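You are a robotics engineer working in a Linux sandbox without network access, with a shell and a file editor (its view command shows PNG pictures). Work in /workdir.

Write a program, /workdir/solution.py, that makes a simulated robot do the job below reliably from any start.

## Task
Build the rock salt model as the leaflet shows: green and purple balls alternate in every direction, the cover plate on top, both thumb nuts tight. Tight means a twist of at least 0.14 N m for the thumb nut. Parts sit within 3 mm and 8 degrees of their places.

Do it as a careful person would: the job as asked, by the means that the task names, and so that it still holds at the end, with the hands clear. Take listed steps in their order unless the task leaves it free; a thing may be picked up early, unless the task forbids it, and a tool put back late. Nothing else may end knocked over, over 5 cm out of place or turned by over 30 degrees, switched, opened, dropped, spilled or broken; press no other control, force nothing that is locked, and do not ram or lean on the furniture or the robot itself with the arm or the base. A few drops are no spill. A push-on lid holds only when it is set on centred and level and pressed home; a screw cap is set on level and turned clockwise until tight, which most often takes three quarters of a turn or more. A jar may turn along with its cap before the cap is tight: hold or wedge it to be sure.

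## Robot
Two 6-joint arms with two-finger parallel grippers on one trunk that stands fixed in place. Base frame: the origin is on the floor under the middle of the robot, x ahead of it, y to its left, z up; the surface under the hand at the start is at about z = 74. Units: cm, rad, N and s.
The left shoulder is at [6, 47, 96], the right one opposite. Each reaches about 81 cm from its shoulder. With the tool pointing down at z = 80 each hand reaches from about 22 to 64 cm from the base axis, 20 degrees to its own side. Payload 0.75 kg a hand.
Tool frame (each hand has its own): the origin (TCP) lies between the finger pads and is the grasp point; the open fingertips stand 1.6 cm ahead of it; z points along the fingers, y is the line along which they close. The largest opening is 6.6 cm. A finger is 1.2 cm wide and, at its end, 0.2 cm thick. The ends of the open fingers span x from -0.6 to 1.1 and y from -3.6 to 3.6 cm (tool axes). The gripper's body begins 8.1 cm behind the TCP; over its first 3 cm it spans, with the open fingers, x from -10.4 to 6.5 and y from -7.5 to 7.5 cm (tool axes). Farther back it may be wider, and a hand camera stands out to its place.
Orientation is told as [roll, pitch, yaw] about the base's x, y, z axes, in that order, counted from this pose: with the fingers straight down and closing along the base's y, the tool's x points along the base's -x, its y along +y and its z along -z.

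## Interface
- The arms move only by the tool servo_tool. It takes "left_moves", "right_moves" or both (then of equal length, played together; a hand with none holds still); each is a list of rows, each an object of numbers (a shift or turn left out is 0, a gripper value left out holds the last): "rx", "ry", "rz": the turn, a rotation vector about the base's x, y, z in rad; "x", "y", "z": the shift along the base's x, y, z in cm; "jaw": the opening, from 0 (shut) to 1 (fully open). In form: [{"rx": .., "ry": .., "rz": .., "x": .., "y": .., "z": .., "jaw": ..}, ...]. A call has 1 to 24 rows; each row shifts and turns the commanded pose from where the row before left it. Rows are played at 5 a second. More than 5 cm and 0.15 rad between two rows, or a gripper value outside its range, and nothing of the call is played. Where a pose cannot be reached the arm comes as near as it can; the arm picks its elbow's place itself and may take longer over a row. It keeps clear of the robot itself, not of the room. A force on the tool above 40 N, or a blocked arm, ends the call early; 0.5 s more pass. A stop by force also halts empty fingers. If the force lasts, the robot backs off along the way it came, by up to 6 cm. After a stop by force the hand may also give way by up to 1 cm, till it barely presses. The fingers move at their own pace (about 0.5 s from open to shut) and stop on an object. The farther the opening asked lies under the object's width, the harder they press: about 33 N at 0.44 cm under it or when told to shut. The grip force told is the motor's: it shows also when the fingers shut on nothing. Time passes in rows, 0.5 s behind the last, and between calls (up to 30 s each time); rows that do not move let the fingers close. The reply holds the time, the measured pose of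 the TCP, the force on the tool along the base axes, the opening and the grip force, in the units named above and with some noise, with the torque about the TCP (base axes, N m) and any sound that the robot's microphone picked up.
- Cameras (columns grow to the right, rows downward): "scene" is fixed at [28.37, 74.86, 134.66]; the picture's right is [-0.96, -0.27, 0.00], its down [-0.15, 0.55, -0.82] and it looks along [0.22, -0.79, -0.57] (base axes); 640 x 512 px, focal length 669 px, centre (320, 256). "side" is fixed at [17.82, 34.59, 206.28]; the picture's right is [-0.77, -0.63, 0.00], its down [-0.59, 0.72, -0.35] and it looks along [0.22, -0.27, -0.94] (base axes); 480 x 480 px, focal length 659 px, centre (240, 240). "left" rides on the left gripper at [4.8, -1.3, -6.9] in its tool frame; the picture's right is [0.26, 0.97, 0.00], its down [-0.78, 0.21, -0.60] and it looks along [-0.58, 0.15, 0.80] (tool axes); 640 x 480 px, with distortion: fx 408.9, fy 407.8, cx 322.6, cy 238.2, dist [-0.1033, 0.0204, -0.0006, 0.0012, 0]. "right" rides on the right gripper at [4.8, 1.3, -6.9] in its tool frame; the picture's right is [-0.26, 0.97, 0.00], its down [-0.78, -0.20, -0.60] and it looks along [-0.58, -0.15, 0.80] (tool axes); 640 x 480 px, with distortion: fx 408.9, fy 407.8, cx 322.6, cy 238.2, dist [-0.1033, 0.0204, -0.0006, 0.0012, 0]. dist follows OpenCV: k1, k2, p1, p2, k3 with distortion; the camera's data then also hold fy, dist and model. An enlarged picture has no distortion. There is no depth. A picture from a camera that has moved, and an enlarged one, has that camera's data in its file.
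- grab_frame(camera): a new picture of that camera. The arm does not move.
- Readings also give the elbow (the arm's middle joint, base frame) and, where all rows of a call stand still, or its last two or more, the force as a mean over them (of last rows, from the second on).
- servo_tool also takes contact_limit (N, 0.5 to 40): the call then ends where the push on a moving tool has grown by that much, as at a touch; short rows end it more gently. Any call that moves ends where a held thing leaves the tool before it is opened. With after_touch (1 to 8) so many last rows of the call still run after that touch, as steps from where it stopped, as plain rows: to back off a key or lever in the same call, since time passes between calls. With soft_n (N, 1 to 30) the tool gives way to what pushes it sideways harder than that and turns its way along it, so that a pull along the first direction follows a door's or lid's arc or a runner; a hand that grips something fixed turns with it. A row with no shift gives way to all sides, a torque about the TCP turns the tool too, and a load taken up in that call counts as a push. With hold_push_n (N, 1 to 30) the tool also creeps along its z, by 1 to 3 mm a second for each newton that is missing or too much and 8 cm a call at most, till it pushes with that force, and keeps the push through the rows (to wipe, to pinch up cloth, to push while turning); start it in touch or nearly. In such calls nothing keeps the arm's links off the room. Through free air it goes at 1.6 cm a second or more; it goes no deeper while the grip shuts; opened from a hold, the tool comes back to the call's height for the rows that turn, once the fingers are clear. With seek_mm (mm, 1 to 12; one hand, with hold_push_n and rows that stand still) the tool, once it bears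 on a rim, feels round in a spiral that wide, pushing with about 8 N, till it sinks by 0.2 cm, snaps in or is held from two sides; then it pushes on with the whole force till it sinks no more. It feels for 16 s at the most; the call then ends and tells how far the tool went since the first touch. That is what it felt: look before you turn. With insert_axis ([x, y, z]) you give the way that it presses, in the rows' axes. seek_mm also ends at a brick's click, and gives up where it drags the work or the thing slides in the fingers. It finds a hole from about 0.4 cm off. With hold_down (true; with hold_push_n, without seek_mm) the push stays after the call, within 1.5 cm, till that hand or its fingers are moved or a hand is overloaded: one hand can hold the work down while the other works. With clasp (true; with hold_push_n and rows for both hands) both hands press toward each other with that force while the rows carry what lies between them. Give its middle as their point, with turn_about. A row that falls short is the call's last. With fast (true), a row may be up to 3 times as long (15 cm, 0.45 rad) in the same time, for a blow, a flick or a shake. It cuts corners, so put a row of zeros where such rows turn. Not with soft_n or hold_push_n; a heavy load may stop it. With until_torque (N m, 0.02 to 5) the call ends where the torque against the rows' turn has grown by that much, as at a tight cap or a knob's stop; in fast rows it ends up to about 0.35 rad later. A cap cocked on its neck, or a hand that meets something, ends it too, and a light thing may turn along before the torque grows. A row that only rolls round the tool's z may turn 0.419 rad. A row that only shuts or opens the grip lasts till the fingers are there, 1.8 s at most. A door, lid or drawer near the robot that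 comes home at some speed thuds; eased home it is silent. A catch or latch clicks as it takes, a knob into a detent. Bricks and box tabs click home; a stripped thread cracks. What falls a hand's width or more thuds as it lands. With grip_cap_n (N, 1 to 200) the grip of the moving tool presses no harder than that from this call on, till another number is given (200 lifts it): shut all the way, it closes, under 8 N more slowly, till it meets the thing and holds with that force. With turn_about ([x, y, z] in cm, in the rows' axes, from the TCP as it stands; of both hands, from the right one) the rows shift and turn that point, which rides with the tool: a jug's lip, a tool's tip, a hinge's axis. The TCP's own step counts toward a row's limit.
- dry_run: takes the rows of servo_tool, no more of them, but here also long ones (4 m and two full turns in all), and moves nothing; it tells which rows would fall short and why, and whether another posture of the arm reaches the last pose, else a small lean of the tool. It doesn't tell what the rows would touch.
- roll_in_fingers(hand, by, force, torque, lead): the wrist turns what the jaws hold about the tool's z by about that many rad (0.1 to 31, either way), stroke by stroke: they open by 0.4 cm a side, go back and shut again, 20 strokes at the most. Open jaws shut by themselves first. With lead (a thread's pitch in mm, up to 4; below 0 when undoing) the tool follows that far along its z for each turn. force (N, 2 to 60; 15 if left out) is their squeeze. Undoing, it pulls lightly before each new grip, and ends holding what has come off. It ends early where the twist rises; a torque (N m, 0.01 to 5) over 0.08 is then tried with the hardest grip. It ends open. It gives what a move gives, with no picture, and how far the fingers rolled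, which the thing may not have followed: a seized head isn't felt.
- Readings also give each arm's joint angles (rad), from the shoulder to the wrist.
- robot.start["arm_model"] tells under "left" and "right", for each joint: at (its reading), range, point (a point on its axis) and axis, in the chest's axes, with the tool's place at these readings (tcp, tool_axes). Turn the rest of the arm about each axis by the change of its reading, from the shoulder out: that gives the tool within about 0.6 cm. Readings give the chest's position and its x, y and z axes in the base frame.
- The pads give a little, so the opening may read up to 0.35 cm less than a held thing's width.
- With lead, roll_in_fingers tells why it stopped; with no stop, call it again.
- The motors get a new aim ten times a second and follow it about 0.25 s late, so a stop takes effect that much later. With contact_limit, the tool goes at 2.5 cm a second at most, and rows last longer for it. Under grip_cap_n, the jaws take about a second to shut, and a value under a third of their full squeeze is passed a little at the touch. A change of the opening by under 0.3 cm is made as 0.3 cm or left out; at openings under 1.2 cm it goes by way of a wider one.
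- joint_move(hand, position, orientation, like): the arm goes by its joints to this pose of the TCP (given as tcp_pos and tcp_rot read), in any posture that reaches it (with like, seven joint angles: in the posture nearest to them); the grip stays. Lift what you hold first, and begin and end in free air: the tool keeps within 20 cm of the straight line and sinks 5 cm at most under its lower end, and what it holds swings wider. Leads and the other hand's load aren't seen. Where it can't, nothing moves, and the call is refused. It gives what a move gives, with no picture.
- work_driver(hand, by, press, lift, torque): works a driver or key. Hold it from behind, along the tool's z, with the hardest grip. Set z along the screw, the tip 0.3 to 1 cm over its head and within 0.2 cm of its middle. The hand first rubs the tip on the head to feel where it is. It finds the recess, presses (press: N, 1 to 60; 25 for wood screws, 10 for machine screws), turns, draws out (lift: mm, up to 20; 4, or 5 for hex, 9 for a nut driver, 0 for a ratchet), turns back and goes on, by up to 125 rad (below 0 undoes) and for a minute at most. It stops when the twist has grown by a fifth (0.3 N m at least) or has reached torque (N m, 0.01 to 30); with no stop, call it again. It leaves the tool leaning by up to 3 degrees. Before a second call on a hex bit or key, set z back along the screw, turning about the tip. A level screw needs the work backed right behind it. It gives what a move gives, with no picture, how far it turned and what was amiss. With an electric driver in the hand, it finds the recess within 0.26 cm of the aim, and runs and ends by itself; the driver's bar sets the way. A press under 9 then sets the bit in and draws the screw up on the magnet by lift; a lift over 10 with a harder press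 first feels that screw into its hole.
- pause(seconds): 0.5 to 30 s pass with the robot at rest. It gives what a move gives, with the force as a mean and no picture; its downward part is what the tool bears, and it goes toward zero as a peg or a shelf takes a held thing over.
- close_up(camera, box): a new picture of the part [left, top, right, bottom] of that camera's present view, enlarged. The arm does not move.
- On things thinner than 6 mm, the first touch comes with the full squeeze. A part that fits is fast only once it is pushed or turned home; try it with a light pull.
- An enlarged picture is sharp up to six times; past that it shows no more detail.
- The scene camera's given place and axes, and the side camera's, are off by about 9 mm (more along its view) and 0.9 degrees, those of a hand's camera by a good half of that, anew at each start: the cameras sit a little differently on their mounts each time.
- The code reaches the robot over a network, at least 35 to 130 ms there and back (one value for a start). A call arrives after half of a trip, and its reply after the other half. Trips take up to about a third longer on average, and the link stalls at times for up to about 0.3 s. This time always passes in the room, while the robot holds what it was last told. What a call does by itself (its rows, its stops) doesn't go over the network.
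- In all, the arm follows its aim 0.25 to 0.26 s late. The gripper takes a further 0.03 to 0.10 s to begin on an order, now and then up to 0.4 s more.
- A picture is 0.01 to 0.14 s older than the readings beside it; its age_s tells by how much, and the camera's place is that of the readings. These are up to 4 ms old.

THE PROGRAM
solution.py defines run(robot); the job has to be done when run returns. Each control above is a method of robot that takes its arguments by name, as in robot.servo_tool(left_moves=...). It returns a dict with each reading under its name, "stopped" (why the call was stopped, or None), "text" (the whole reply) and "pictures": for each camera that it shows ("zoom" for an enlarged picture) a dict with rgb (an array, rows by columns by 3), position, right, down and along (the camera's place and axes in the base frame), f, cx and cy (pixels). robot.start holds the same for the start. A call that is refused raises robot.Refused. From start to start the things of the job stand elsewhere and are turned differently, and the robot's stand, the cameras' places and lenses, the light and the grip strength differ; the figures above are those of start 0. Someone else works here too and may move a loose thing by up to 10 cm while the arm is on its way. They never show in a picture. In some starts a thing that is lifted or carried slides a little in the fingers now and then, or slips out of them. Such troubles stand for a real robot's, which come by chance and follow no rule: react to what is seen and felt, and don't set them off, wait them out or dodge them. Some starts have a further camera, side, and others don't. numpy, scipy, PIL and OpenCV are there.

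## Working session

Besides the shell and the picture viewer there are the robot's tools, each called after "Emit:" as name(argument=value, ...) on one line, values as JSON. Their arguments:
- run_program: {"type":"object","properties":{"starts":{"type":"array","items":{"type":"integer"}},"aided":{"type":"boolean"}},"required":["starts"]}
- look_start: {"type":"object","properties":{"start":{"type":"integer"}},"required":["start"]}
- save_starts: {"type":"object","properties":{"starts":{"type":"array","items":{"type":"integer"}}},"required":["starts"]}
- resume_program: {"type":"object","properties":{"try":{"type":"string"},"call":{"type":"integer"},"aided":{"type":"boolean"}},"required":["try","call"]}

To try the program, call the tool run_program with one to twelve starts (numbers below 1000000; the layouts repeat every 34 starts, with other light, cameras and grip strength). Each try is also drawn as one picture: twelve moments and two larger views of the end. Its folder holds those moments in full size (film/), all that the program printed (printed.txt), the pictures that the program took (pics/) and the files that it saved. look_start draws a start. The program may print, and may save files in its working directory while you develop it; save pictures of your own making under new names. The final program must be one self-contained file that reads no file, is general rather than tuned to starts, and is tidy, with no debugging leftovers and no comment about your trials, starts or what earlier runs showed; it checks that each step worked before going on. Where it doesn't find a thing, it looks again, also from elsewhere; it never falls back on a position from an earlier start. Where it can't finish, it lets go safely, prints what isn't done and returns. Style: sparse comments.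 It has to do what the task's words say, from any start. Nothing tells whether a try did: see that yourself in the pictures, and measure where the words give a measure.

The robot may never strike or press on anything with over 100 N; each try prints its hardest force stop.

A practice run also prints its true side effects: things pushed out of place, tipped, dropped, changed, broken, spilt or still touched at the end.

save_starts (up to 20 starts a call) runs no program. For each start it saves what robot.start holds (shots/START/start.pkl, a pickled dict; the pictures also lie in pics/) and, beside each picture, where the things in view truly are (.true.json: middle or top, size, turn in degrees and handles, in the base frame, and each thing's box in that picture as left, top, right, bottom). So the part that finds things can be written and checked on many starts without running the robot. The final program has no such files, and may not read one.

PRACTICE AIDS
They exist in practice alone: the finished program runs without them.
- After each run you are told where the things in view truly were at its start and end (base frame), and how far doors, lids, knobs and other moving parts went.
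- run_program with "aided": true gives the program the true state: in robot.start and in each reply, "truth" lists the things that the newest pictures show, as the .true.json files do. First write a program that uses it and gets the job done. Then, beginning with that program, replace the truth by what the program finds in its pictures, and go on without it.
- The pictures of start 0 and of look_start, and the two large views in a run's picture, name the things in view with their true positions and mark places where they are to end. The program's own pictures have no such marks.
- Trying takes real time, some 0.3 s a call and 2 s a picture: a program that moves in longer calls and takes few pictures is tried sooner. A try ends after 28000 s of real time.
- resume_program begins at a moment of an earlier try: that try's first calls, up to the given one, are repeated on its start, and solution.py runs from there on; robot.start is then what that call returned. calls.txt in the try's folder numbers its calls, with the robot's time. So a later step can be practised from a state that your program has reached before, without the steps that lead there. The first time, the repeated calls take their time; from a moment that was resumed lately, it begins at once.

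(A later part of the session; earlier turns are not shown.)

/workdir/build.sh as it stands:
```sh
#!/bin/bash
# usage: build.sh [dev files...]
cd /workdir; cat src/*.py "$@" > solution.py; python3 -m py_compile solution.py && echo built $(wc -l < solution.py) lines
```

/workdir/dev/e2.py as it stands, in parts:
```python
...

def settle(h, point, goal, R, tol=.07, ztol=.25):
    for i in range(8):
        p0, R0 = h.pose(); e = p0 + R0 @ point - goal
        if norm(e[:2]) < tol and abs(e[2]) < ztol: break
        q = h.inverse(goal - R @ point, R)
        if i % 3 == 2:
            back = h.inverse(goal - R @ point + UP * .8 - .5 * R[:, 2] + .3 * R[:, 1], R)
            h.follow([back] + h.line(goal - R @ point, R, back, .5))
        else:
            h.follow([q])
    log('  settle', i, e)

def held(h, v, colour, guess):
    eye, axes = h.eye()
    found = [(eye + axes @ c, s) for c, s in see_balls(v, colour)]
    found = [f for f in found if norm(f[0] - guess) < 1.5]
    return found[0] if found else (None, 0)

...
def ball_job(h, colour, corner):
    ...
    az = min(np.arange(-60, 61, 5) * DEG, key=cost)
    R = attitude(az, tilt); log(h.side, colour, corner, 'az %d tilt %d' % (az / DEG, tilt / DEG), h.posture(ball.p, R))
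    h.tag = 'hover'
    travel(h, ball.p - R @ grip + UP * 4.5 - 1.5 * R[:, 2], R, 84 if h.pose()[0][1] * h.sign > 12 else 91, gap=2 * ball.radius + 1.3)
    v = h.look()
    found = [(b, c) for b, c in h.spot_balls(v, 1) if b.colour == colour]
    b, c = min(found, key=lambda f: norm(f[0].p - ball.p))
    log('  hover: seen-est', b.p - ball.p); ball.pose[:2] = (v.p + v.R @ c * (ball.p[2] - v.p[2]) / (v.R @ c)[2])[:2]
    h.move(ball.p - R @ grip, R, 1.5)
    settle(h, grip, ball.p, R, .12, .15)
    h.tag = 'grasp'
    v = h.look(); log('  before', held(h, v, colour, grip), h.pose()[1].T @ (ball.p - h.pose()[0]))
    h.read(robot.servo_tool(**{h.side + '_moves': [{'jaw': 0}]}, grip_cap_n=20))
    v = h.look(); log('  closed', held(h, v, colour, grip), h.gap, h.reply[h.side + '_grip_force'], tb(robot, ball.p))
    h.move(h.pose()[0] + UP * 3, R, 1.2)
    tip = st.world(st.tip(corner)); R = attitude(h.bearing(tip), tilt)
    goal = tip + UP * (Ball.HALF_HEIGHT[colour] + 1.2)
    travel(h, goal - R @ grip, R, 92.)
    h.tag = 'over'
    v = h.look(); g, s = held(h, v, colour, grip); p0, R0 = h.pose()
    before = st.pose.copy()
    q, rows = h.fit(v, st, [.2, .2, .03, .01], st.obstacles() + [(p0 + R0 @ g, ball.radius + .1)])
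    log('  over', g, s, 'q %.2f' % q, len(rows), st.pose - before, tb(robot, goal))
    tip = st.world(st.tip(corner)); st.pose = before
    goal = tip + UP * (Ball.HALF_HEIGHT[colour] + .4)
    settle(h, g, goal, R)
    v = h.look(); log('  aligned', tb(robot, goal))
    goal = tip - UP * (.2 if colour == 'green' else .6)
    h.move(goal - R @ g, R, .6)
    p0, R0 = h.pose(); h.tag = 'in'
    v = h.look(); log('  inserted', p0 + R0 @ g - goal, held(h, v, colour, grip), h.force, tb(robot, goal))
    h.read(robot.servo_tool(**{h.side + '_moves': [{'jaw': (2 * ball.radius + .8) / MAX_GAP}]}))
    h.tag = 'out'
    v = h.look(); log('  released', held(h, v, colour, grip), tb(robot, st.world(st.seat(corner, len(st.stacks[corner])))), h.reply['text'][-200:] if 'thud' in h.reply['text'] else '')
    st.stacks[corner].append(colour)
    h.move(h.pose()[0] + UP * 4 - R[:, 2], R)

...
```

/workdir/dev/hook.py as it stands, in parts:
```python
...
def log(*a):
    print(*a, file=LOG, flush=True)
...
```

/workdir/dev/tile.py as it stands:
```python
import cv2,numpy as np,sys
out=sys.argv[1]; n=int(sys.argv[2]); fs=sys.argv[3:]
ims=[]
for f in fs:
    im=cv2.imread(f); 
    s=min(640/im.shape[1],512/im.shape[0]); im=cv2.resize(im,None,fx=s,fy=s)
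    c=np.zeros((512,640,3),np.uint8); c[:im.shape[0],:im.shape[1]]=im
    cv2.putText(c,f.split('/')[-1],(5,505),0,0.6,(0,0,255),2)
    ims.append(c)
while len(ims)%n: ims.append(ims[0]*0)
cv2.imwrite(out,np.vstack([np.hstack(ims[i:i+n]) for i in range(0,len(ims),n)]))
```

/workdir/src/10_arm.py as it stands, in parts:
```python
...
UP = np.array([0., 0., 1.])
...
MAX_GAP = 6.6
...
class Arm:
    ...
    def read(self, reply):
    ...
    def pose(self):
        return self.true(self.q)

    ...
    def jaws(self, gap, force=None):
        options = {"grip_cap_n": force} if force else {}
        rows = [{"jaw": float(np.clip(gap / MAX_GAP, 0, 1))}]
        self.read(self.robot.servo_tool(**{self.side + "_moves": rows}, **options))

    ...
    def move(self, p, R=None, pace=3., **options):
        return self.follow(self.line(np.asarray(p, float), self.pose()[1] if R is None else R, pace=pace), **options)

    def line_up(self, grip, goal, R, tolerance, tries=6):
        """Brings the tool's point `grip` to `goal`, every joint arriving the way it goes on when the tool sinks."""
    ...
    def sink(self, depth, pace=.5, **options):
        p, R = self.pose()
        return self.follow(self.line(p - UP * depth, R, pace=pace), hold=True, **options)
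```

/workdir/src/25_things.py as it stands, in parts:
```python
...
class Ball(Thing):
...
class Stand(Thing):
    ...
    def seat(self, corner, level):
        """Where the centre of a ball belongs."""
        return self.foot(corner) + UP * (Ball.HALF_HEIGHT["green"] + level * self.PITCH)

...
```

```bash
cd /workdir; ls runs; ls runs/007_start5/pics | head -60; cat shots/0/pics/000_scene.true.json | head -c 5000
```

```text
003_start1
004_start0
005_start5
006_start5
007_start5
008_start13
008_start2
008_start7
009_start13
009_start2
009_start7
010_start2
010_start7
011_start2
011_start7
012_start7
013_start7
013_start9
014_start7
015_start7
016_start7
000_left.json
000_left.png
000_right.json
000_right.png
000_scene.json
000_scene.png
000_side.json
000_side.png
004_left.json
004_left.png
005_zoom.json
005_zoom.png
009_left.json
009_left.png
010_zoom.json
010_zoom.png
013_left.json
013_left.png
014_zoom.json
014_zoom.png
019_left.json
019_left.png
020_zoom.json
020_zoom.png
023_left.json
023_left.png
024_zoom.json
024_zoom.png
029_right.json
029_right.png
030_zoom.json
030_zoom.png
034_right.json
034_right.png
035_zoom.json
035_zoom.png
039_right.json
039_right.png
040_zoom.json
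040_zoom.png
044_right.json
044_right.png
045_zoom.json
045_zoom.png
{"time_s": 0.0, "things": [{"name": "sodium ball", "centre": [49.5, -15.9, 76.3], "size": [2.4, 2.4, 2.2], "yaw": -92.0, "tilt": 0, "foot_top_z": [75.2, 77.4], "box": [340, 221, 354, 236]}, {"name": "sodium ball", "centre": [43.2, -21.7, 76.3], "size": [2.4, 2.4, 2.2], "yaw": -92.0, "tilt": 0, "foot_top_z": [75.2, 77.4], "box": [385, 209, 399, 223]}, {"name": "chloride ball", "centre": [49.4, -21.9, 77.2], "size": [4.1, 4.1, 4.0], "yaw": -92.0, "tilt": 0, "foot_top_z": [75.2, 79.2], "box": [344, 194, 368, 218]}, {"name": "chloride ball", "centre": [49.7, -9.9, 77.2], "size": [4.1, 4.1, 4.0], "yaw": -92.0, "tilt": 0, "foot_top_z": [75.2, 79.2], "box": [324, 231, 350, 257]}, {"name": "sodium ball", "centre": [43.5, -9.7, 76.3], "size": [2.4, 2.4, 2.2], "yaw": -92.0, "tilt": 0, "foot_top_z": [75.2, 77.4], "box": [368, 247, 383, 262]}, {"name": "sodium ball", "centre": [49.5, 18.6, 76.3], "size": [2.4, 2.4, 2.2], "yaw": -108.0, "tilt": 0, "foot_top_z": [75.2, 77.4], "box": [271, 363, 290, 383]}, {"name": "chloride ball", "centre": [43.3, -15.7, 77.2], "size": [4.1, 4.1, 4.0], "yaw": -92.0, "tilt": 0, "foot_top_z": [75.2, 79.2], "box": [372, 217, 397, 243]}, {"name": "chloride ball", "centre": [51.4, 24.3, 77.2], "size": [4.1, 4.1, 4.0], "yaw": -108.0, "tilt": 0, "foot_top_z": [75.2, 79.2], "box": [232, 380, 267, 416]}, {"name": "sodium ball", "centre": [43.6, 20.5, 76.3], "size": [2.4, 2.4, 2.2], "yaw": -108.0, "tilt": 0, "foot_top_z": [75.2, 77.4], "box": [312, 383, 332, 403]}, {"name": "sodium ball", "centre": [45.5, 26.3, 76.3], "size": [2.4, 2.4, 2.2], "yaw": -108.0, "tilt": 0, "foot_top_z": [75.2, 77.4], "box": [282, 415, 304, 437]}, {"name": "chloride ball", "centre": [53.2, 30.1, 77.2], "size": [4.1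, 4.1, 4.0], "yaw": -108.0, "tilt": 0, "foot_top_z": [75.2, 79.2], "box": [197, 412, 234, 451]}, {"name": "chloride ball", "centre": [47.3, 32.0, 77.2], "size": [4.1, 4.1, 4.0], "yaw": -108.0, "tilt": 0, "foot_top_z": [75.2, 79.2], "box": [241, 437, 279, 477]}, {"name": "cover plate", "centre": [65.2, -24.9, 76.0], "size": [5.6, 5.6, 0.8], "yaw": -72.0, "tilt": 0, "foot_top_z": [75.6, 76.4], "box": [258, 182, 290, 202]}, {"name": "thumb nut", "centre": [63.3, -18.9, 75.5], "size": [2.1, 2.1, 1.4], "yaw": 108.0, "tilt": 0, "foot_top_z": [74.8, 76.2], "box": [268, 206, 280, 219]}, {"name": "thumb nut", "centre": [67.2, -31.0, 75.5], "size": [2.1, 2.1, 1.4], "yaw": 108.0, "tilt": 0, "foot_top_z": [74.8, 76.2], "box": [269, 172, 281, 183]}, {"name": "peg board", "centre": [46.4, -15.8, 75.1], "size": [18.0, 12.0, 2.3], "yaw": -92.0, "tilt": 0, "foot_top_z": [74.0, 76.3], "box": [315, 207, 411, 280]}]}
```

View /workdir/start0/pics/000_scene.png

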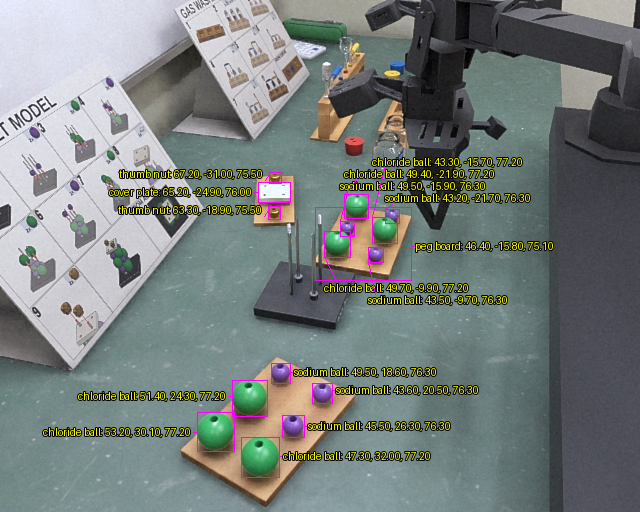

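```bash
cd /workdir; python3 dev/tile.py dev/t.png 3 runs/007_start5/pics/{029_right,030_zoom,034_right,035_zoom,039_right,040_zoom}.png; python3 -c "
import cv2; im=cv2.imread('dev/t.png'); print(im.shape)"
```

```text
(1024, 1920, 3)
```

View /workdir/dev/t.png

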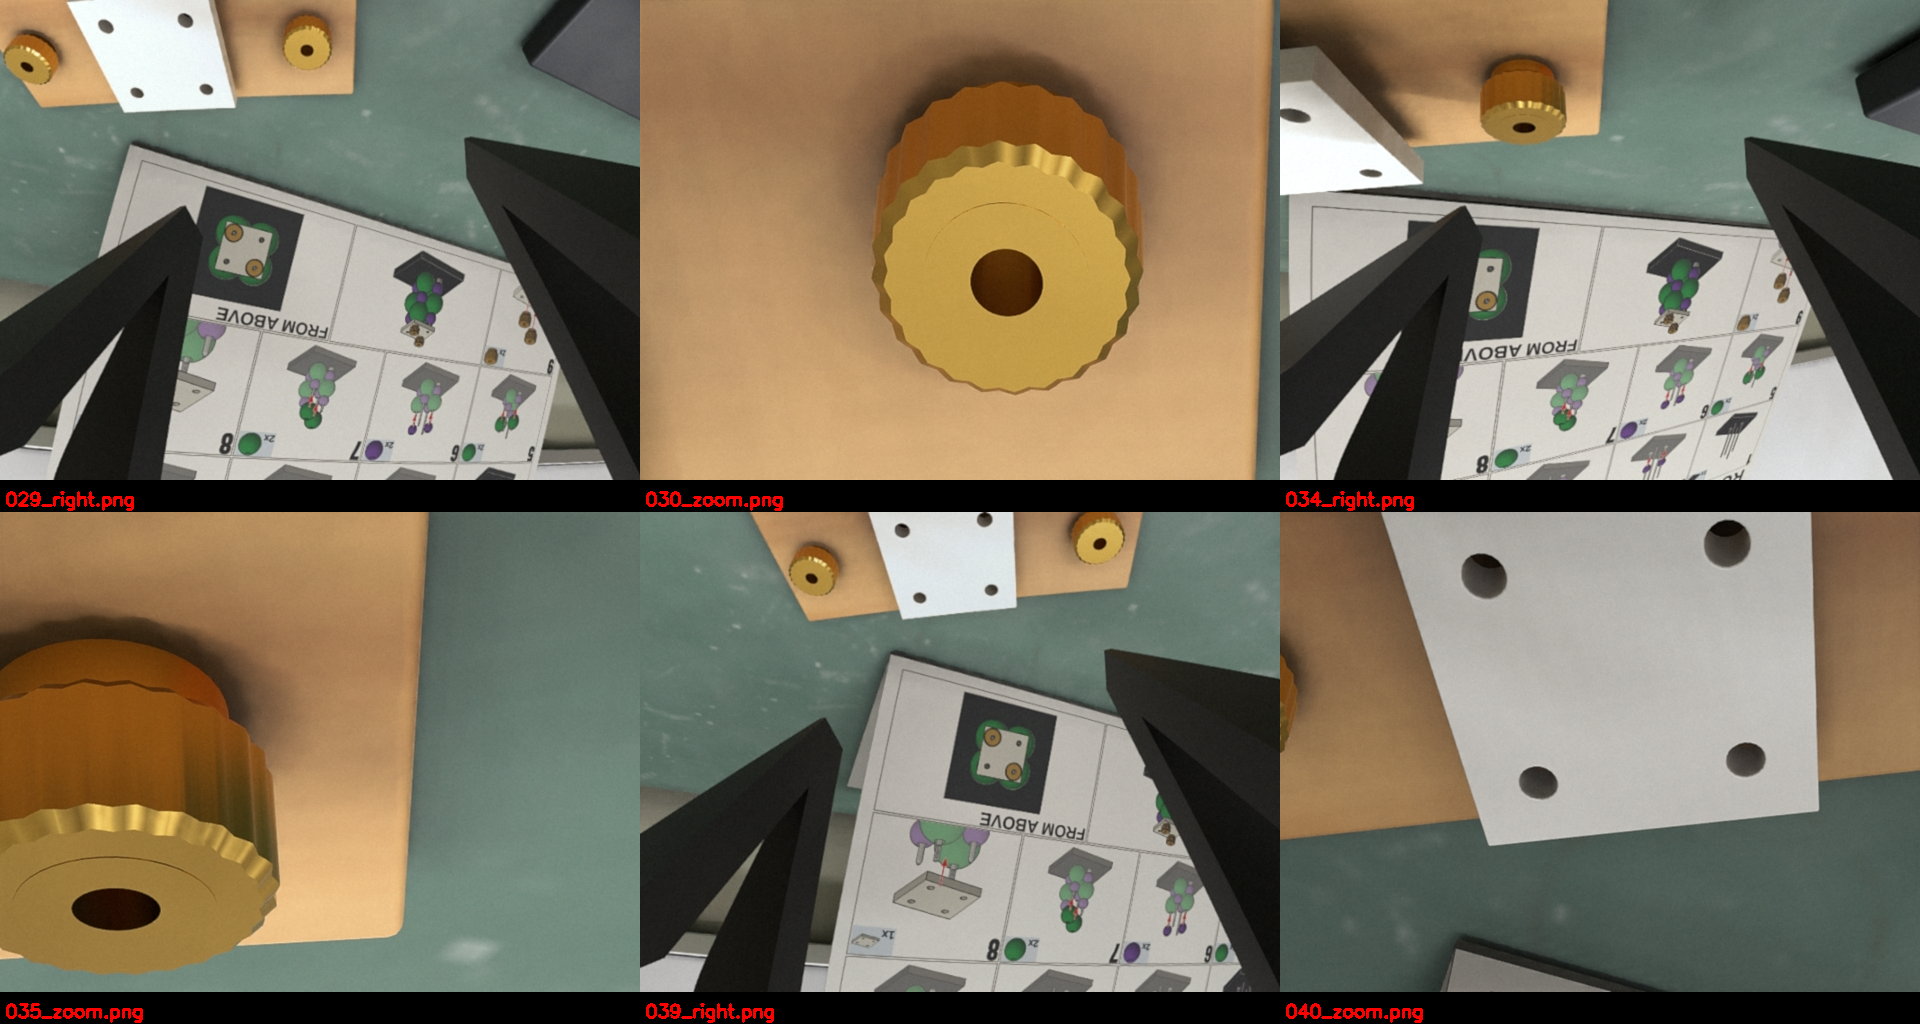

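```bash
cd /workdir; python3 - <<'E'
import re
s=open('dev/e2.py').read()
a=s.index('def settle'); b=s.index('def held')
s=s[:a]+'''def settle(h, point, goal, R, tol=.07, ztol=.25):
    n = h.robot.n
    e = h.line_up(point, goal, R, tol)
    log('  settle', h.robot.n - n, e)

'''+s[b:]
s=s.replace('''    h.move(ball.p - R @ grip, R, 1.5)
    settle(h, grip, ball.p, R, .12, .15)''','''    h.move(ball.p - R @ grip + UP * 2.5, R, 1.5)
    settle(h, grip, ball.p + UP * 2.5, R, .15)
    h.sink(2.5, 1.)
    log('  sunk', h.pose()[0] + h.pose()[1] @ grip - ball.p)''')
s=s.replace("h.read(robot.servo_tool(**{h.side + '_moves': [{'jaw': 0}]}, grip_cap_n=20))","h.jaws(0, 20)")
s=s.replace("h.read(robot.servo_tool(**{h.side + '_moves': [{'jaw': (2 * ball.radius + .8) / MAX_GAP}]}))","h.jaws(2 * ball.radius + .8)")
s=s.replace('''    goal = tip - UP * (.2 if colour == 'green' else .6)
    h.move(goal - R @ g, R, .6)''','''    top = goal
    goal = tip - UP * (.2 if colour == 'green' else .6)
    h.sink(top[2] - goal[2], .6)''')
open('dev/e2.py','w').write(s)
s=open('src/25_things.py').read()
s=s.replace('''UP * (Ball.HALF_HEIGHT["green"] + level * self.PITCH)''','''UP * (2.07 + 3.07 * level)''')
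open('src/25_things.py','w').write(s)
E
./build.sh dev/hook.py dev/e2.py
```

```text
built 840 lines
```

Emit:
run_program(starts=[7,9], aided=true)

```text
start 7: the program ran to its end; ended at 445 s after 324 calls; force stops 0; side effects: none; picture: runs/017_start7/film.png
truly, at the start (base frame, cm): sodium ball middle [50.5, -18.2, 76.3], turned -76.0 degrees; sodium ball middle [45.9, -25.5, 76.3], turned -76.0 degrees; chloride ball middle [51.9, -24.0, 77.2], turned -76.0 degrees; chloride ball middle [49.0, -12.4, 77.2], turned -76.0 degrees; sodium ball middle [43.0, -13.9, 76.3], turned -76.0 degrees; sodium ball middle [55.6, 18.2, 76.3], turned -55.0 degrees; chloride ball middle [44.5, -19.7, 77.2], turned -76.0 degrees; chloride ball middle [52.2, 23.1, 77.2], turned -55.0 degrees; sodium ball middle [50.6, 14.7, 76.3], turned -55.0 degrees; sodium ball middle [47.1, 19.5, 76.3], turned -55.0 degrees; chloride ball middle [48.7, 28.0, 77.2], turned -55.0 degrees; chloride ball middle [43.6, 24.4, 77.2], turned -55.0 degrees; cover plate middle [65.7, -14.2, 76.0], turned -84.0 degrees; thumb nut middle [65.0, -7.8, 75.5], turned 96.0 degrees; thumb nut middle [66.4, -20.6, 75.5], turned 96.0 degrees; peg board middle [49.6, 21.3, 75.1], turned -55.0 degrees
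truly, at the end (base frame, cm): sodium ball middle [53.1, -0.6, 83.9], turned -30.0 degrees; sodium ball middle [53.2, -0.6, 77.8], turned -23.0 degrees; chloride ball middle [53.2, -0.6, 80.8], turned -29.0 degrees; chloride ball middle [49.9, -0.6, 83.9], turned -28.0 degrees; sodium ball middle [49.8, -0.6, 80.9], turned -31.0 degrees; sodium ball middle [49.9, 2.7, 83.9], turned -102.0 degrees; chloride ball middle [49.8, -0.7, 77.8], turned -26.0 degrees; chloride ball middle [53.2, 2.7, 83.9], turned -99.0 degrees; sodium ball middle [53.2, 2.7, 80.9], turned -98.0 degrees; sodium ball middle [49.8, 2.7, 77.8], turned -103.0 degrees; chloride ball middle [49.8, 2.7, 80.8], turned -101.0 degrees; chloride ball middle [53.2, 2.7, 77.8], turned -99.0 degrees; cover plate middle [65.7, -14.2, 76.0], turned -84.0 degrees; thumb nut middle [65.0, -7.8, 75.5], turned 96.0 degrees; thumb nut middle [66.4, -20.6, 75.5], turned 96.0 degrees; parts board middle [65.7, -14.2, 74.8], turned -84.0 degrees
324 444.7

start 9: the program ran to its end; ended at 504 s after 339 calls; force stops 0; side effects: none; picture: runs/017_start9/film.png
truly, at the start (base frame, cm): sodium ball middle [44.1, -17.3, 76.3], turned -75.0 degrees; sodium ball middle [39.7, -24.7, 76.3], turned -75.0 degrees; chloride ball middle [45.7, -23.1, 77.2], turned -75.0 degrees; chloride ball middle [42.5, -11.5, 77.2], turned -75.0 degrees; sodium ball middle [36.5, -13.2, 76.3], turned -75.0 degrees; sodium ball middle [62.3, 15.8, 76.3], turned -119.0 degrees; chloride ball middle [38.1, -18.9, 77.2], turned -75.0 degrees; chloride ball middle [65.2, 21.0, 77.2], turned -119.0 degrees; sodium ball middle [56.9, 18.8, 76.3], turned -119.0 degrees; sodium ball middle [59.8, 24.0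, 76.3], turned -119.0 degrees; chloride ball middle [68.1, 26.3, 77.2], turned -119.0 degrees; chloride ball middle [62.7, 29.3, 77.2], turned -119.0 degrees; cover plate middle [61.3, -18.0, 76.0], turned -96.0 degrees; thumb nut middle [62.0, -11.7, 75.5], turned 84.0 degrees; thumb nut middle [60.6, -24.4, 75.5], turned 84.0 degrees; lattice stand middle [51.5, 1.0, 80.9], turned -90.0 degrees
truly, at the end (base frame, cm): sodium ball middle [53.2, -0.6, 83.9], turned -23.0 degrees; sodium ball middle [53.2, -0.7, 77.8], turned -32.0 degrees; chloride ball middle [53.2, -0.6, 80.8], turned -28.0 degrees; chloride ball middle [49.8, -0.6, 83.9], turned -28.0 degrees; sodium ball middle [49.9, -0.7, 80.9], turned -28.0 degrees; sodium ball middle [49.8, 2.7, 83.9], turned -135.0 degrees; chloride ball middle [49.8, -0.6, 77.8], turned -28.0 degrees; chloride ball middle [49.9, 2.7, 80.8], turned -149.0 degrees; sodium ball middle [49.8, 2.7, 77.8], turned -173.0 degrees; sodium ball middle [53.1, 2.7, 80.9], turned -162.0 degrees; chloride ball middle [53.1, 2.7, 83.9], turned -153.0 degrees; chloride ball middle [53.2, 2.7, 77.8], turned -165.0 degrees; cover plate middle [61.3, -18.0, 76.0], turned -96.0 degrees; thumb nut middle [62.0, -11.7, 75.5], turned 84.0 degrees; thumb nut middle [60.6, -24.4, 75.5], turned 84.0 degrees; parts board middle [61.3, -18.0, 74.8], turned -96.0 degrees
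339 504.0
```

```bash
cd /workdir; grep -v "cal \[" runs/017_start7/log.txt | cut -c1-200 | head -75; grep -h "settle\|STOP\|TEXT" runs/017_start9/log.txt | cut -c1-100
```

```text
 stand q 0.82 e 0.15 [51.22  0.72 75.83  0.01]
 stand q 0.93 e 0.19 [51.04  0.84 75.82  0.  ]
 stand q 0.88 e 0.19 [51.06  0.8  75.84  0.  ]
 stand q 0.86 e 0.20 [51.02  0.82 75.85 -0.  ]
 stand q 0.82 e 0.21 [51.02  0.84 75.84 -0.  ]
left 6 err 0.21 [-0.   -0.95  0.61  0.49 -0.13 -1.3   0.44  0.12  0.16] [-0.   -0.   -0.05] [ 0.36 -0.56 -0.91] 74.14
 stand q 0.82 e 0.15 [49.82  2.41 75.71  0.01]
 stand q 0.84 e 0.19 [49.81  2.36 75.63  0.01]
 stand q 0.84 e 0.19 [49.83  2.34 75.67  0.01]
 stand q 0.89 e 0.19 [49.91  2.43 75.6   0.01]
 stand q 0.80 e 0.21 [49.89  2.43 75.6   0.01]
right 6 err 0.21 [-0.    0.38 -0.17  4.08  2.12 -4.42 -0.36 -0.28  0.15] [0.   0.   0.04] [ 0.01  0.32 -0.37] 73.89
left purple (-1, 1) az 0 tilt 24 [ 0.7   0.64  1.76 -0.61  0.5   1.22]
  hover: seen-est [ 0.07  0.04 -0.  ]
  settle 1 [ 0.04  0.12 -0.02]
  sunk [-0.09  0.13 -0.07]
  before (array([ 0.21, -0.14,  0.87]), 0.8416666666666667) [ 0.22 -0.13  0.94]
  closed (array([0.11, 0.01, 0.83]), 0.775) 2.26 19.3 ([47.1, 19.7, 76.3], 0)
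  over [0.11 0.01 0.84] 0.9166666666666666 q 0.90 121 [ 0.   -0.02 -0.03  0.  ] ([50.4, 2.4, 89.1], 2)
  settle 5 [0.   0.01 0.08]
  aligned ([49.8, 2.7, 88.4], 1)
  inserted [0.03 0.05 0.24] (array([0.11, 0.01, 0.84]), 0.7833333333333333) [ 2.  -1.3  3. ] ([49.8, 2.7, 86.5], 1)
  released (None, 0) ([49.8, 2.7, 77.8], 0) 
right purple (1, -1) az -5 tilt 31 [ 0.69  0.55  2.02 -1.23  0.37  1.9 ]
  hover: seen-est [ 0.14 -0.01 -0.07]
  settle 1 [ 0.02 -0.02  0.03]
  sunk [-0.11  0.02  0.05]
  before (array([ 0.18, -0.02,  1.08]), 0.5166666666666667) [ 0.2  -0.02  1.06]
  closed (array([ 0.14, -0.01,  0.94]), 0.39166666666666666) 2.22 18.2 ([45.9, -25.6, 76.3], 1)
  over [ 0.15 -0.02  0.96] 0.9166666666666666 q 0.89 56 [-0.03  0.    0.   -0.  ] ([53.4, -0.4, 88.4], 2)
  settle 5 [-0.07  0.   -0.  ]
  aligned ([53.0, -0.7, 88.3], 1)
  inserted [0.03 0.03 0.39] (array([ 0.14, -0.02,  0.96]), 0.9) [1.3 1.4 3.6] ([53.1, -0.7, 86.6], 1)
  #92 TEXT ['heard: thud']
  released (None, 0) ([53.2, -0.6, 77.8], 0) w: [24.0, -28.02, 111.8]
right joints allow a turn about the tool's z of: [2.967, -3.142]
chest position: [-0.0, -0.0, 96.0]
chest axes: [[1.0, 0.0, 0.0], [0.0, 1.0, 0.0], [0.0, 0.0, 1.0]]
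heard: thud
left green (1, 1) az 0 tilt 28 [ 0.69  0.49  2.05 -1.    0.37  1.61]
  hover: seen-est [ 0.04  0.26 -0.02]
  settle 2 [-0.02  0.04  0.05]
  sunk [-0.17  0.1  -0.12]
  before (array([ 0.13, -0.13,  0.42]), 0.8833333333333333) [ 0.11 -0.1   0.49]
  closed (array([ 0.24, -0.01,  0.4 ]), 0.825) 3.86 18.6 ([43.6, 24.7, 77.2], 1)
  over [0.16 0.   0.08] 0.7583333333333333 q 0.91 55 [ 0.02 -0.02 -0.02 -0.  ] ([53.2, 2.7, 90.3], 3)
  settle 1 [ 0.02  0.05 -0.  ]
  aligned ([53.1, 2.7, 90.1], 3)
  inserted [-0.01  0.05  0.04] (array([0.16, 0.  , 0.06]), 0.7916666666666666) [ 5.9 -5.2  3.6] ([53.1, 2.7, 87.6], 4)
  #112 TEXT ['heard: thud']
  released (None, 0) ([53.2, 2.7, 77.8], 0) ow: [12.5, -42.31, 125.5]
left joints allow a turn about the tool's z of: [2.967, -2.967]
chest position: [-0.0, -0.0, 96.0]
chest axes: [[1.0, 0.0, 0.0], [0.0, 1.0, 0.0], [0.0, 0.0, 1.0]]
heard: thud
right green (-1, -1) az 0 tilt 25 [ 0.78  0.57  1.87 -0.77  0.45  1.44]
  hover: seen-est [ 0.16 -0.09 -0.1 ]
  settle 1 [ 0.   -0.14 -0.01]
  sunk [-0.16 -0.2  -0.07]
  before (array([0.15, 0.19, 0.43]), 0.6166666666666667) [0.05 0.19 0.52]
  closed (array([ 0.19, -0.01,  0.4 ]), 0.725) 3.86 18.5 ([44.4, -19.9, 77.2], 0)
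  over [ 0.19 -0.03  0.52] 0.6583333333333333 q 0.85 79 [-0.03  0.    0.   -0.  ] ([50.1, -0.7, 90.0], 5)
  settle 6 [0.02 0.01 0.06]
  aligned ([49.7, -0.7, 90.1], 6)
  inserted [-0.   -0.02  0.5 ] (array([ 0.19, -0.03,  0.52]), 0.6583333333333333) [-3.1 -3.8  1.7] ([49.7, -0.7, 88.0], 6)
  #136 TEXT ['heard: thud']
  released (None, 0) ([49.8, -0.7, 77.8], 0) : [23.01, -27.7, 112.51]
right joints allow a turn about the tool's z of: [2.967, -3.142]
chest position: [-0.0, -0.0, 96.0]
chest axes: [[1.0, 0.0, 0.0], [0.0, 1.0, 0.0], [0.0, 0.0, 1.0]]
heard: thud
left purple (1, 1) az 0 tilt 28 [ 0.75  0.77  1.51 -0.64  0.59  1.26]
  hover: seen-est [-0.19  0.16 -0.01]
  settle 2 [0.02 0.02 0.02]
  sunk [-0.07  0.08 -0.06]
  settle 2 [ 0.01 -0.02  0.06]
  settle 6 [ 0.01 -0.    0.09]
  settle 2 [-0.06 -0.05 -0.03]
  settle 6 [0.13 0.04 0.16]
  #96 TEXT ['heard: thud']
  settle 2 [ 0.08 -0.06  0.07]
  settle 6 [0.07 0.07 0.01]
  #121 TEXT ['heard: thud']
  settle 1 [ 0.14 -0.04  0.06]
  settle 5 [ 0.04 -0.    0.05]
  #144 TEXT ['heard: thud']
  settle 3 [-0.03 -0.08  0.01]
  settle 6 [ 0.1   0.14 -0.16]
  settle 1 [0.1  0.06 0.08]
  settle 6 [-0.11  0.05  0.03]
  settle 2 [-0.05 -0.12  0.04]
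  settle 6 [ 0.02 -0.01 -0.05]
  settle 1 [0.12 0.04 0.1 ]
  settle 3 [ 0.06 -0.03 -0.02]
  settle 1 [-0.11 -0.01 -0.15]
  settle 3 [-0.05 -0.   -0.02]
  settle 1 [ 0.09 -0.05 -0.  ]
  settle 2 [0.02 0.01 0.13]
  settle 2 [ 0.    0.01 -0.01]
  settle 5 [-0.03  0.01 -0.09]
  settle 2 [-0.05 -0.02  0.02]
  settle 6 [-0.09  0.07 -0.07]
```

```bash
cd /workdir
ls runs/017_start7/pics/*.png | sort -t/ -k4 -n | tail -3; tail -4 runs/017_start7/calls.txt | cut -c1-200; python3 dev/tile.py dev/t.png 3 $(ls runs/017_start7/pics/*.png | sort -t/ -k4 -n | tail -3) $(ls runs/017_start9/pics/*.png | sort -t/ -k4 -n | tail -3)
```

```text
runs/017_start7/pics/361_right.png
runs/017_start7/pics/363_right.png
runs/017_start7/pics/366_right.png
321 442.3 s servo_tool
322 442.4 s grab_frame
323 444.7 s servo_tool
324 444.8 s grab_frame
```

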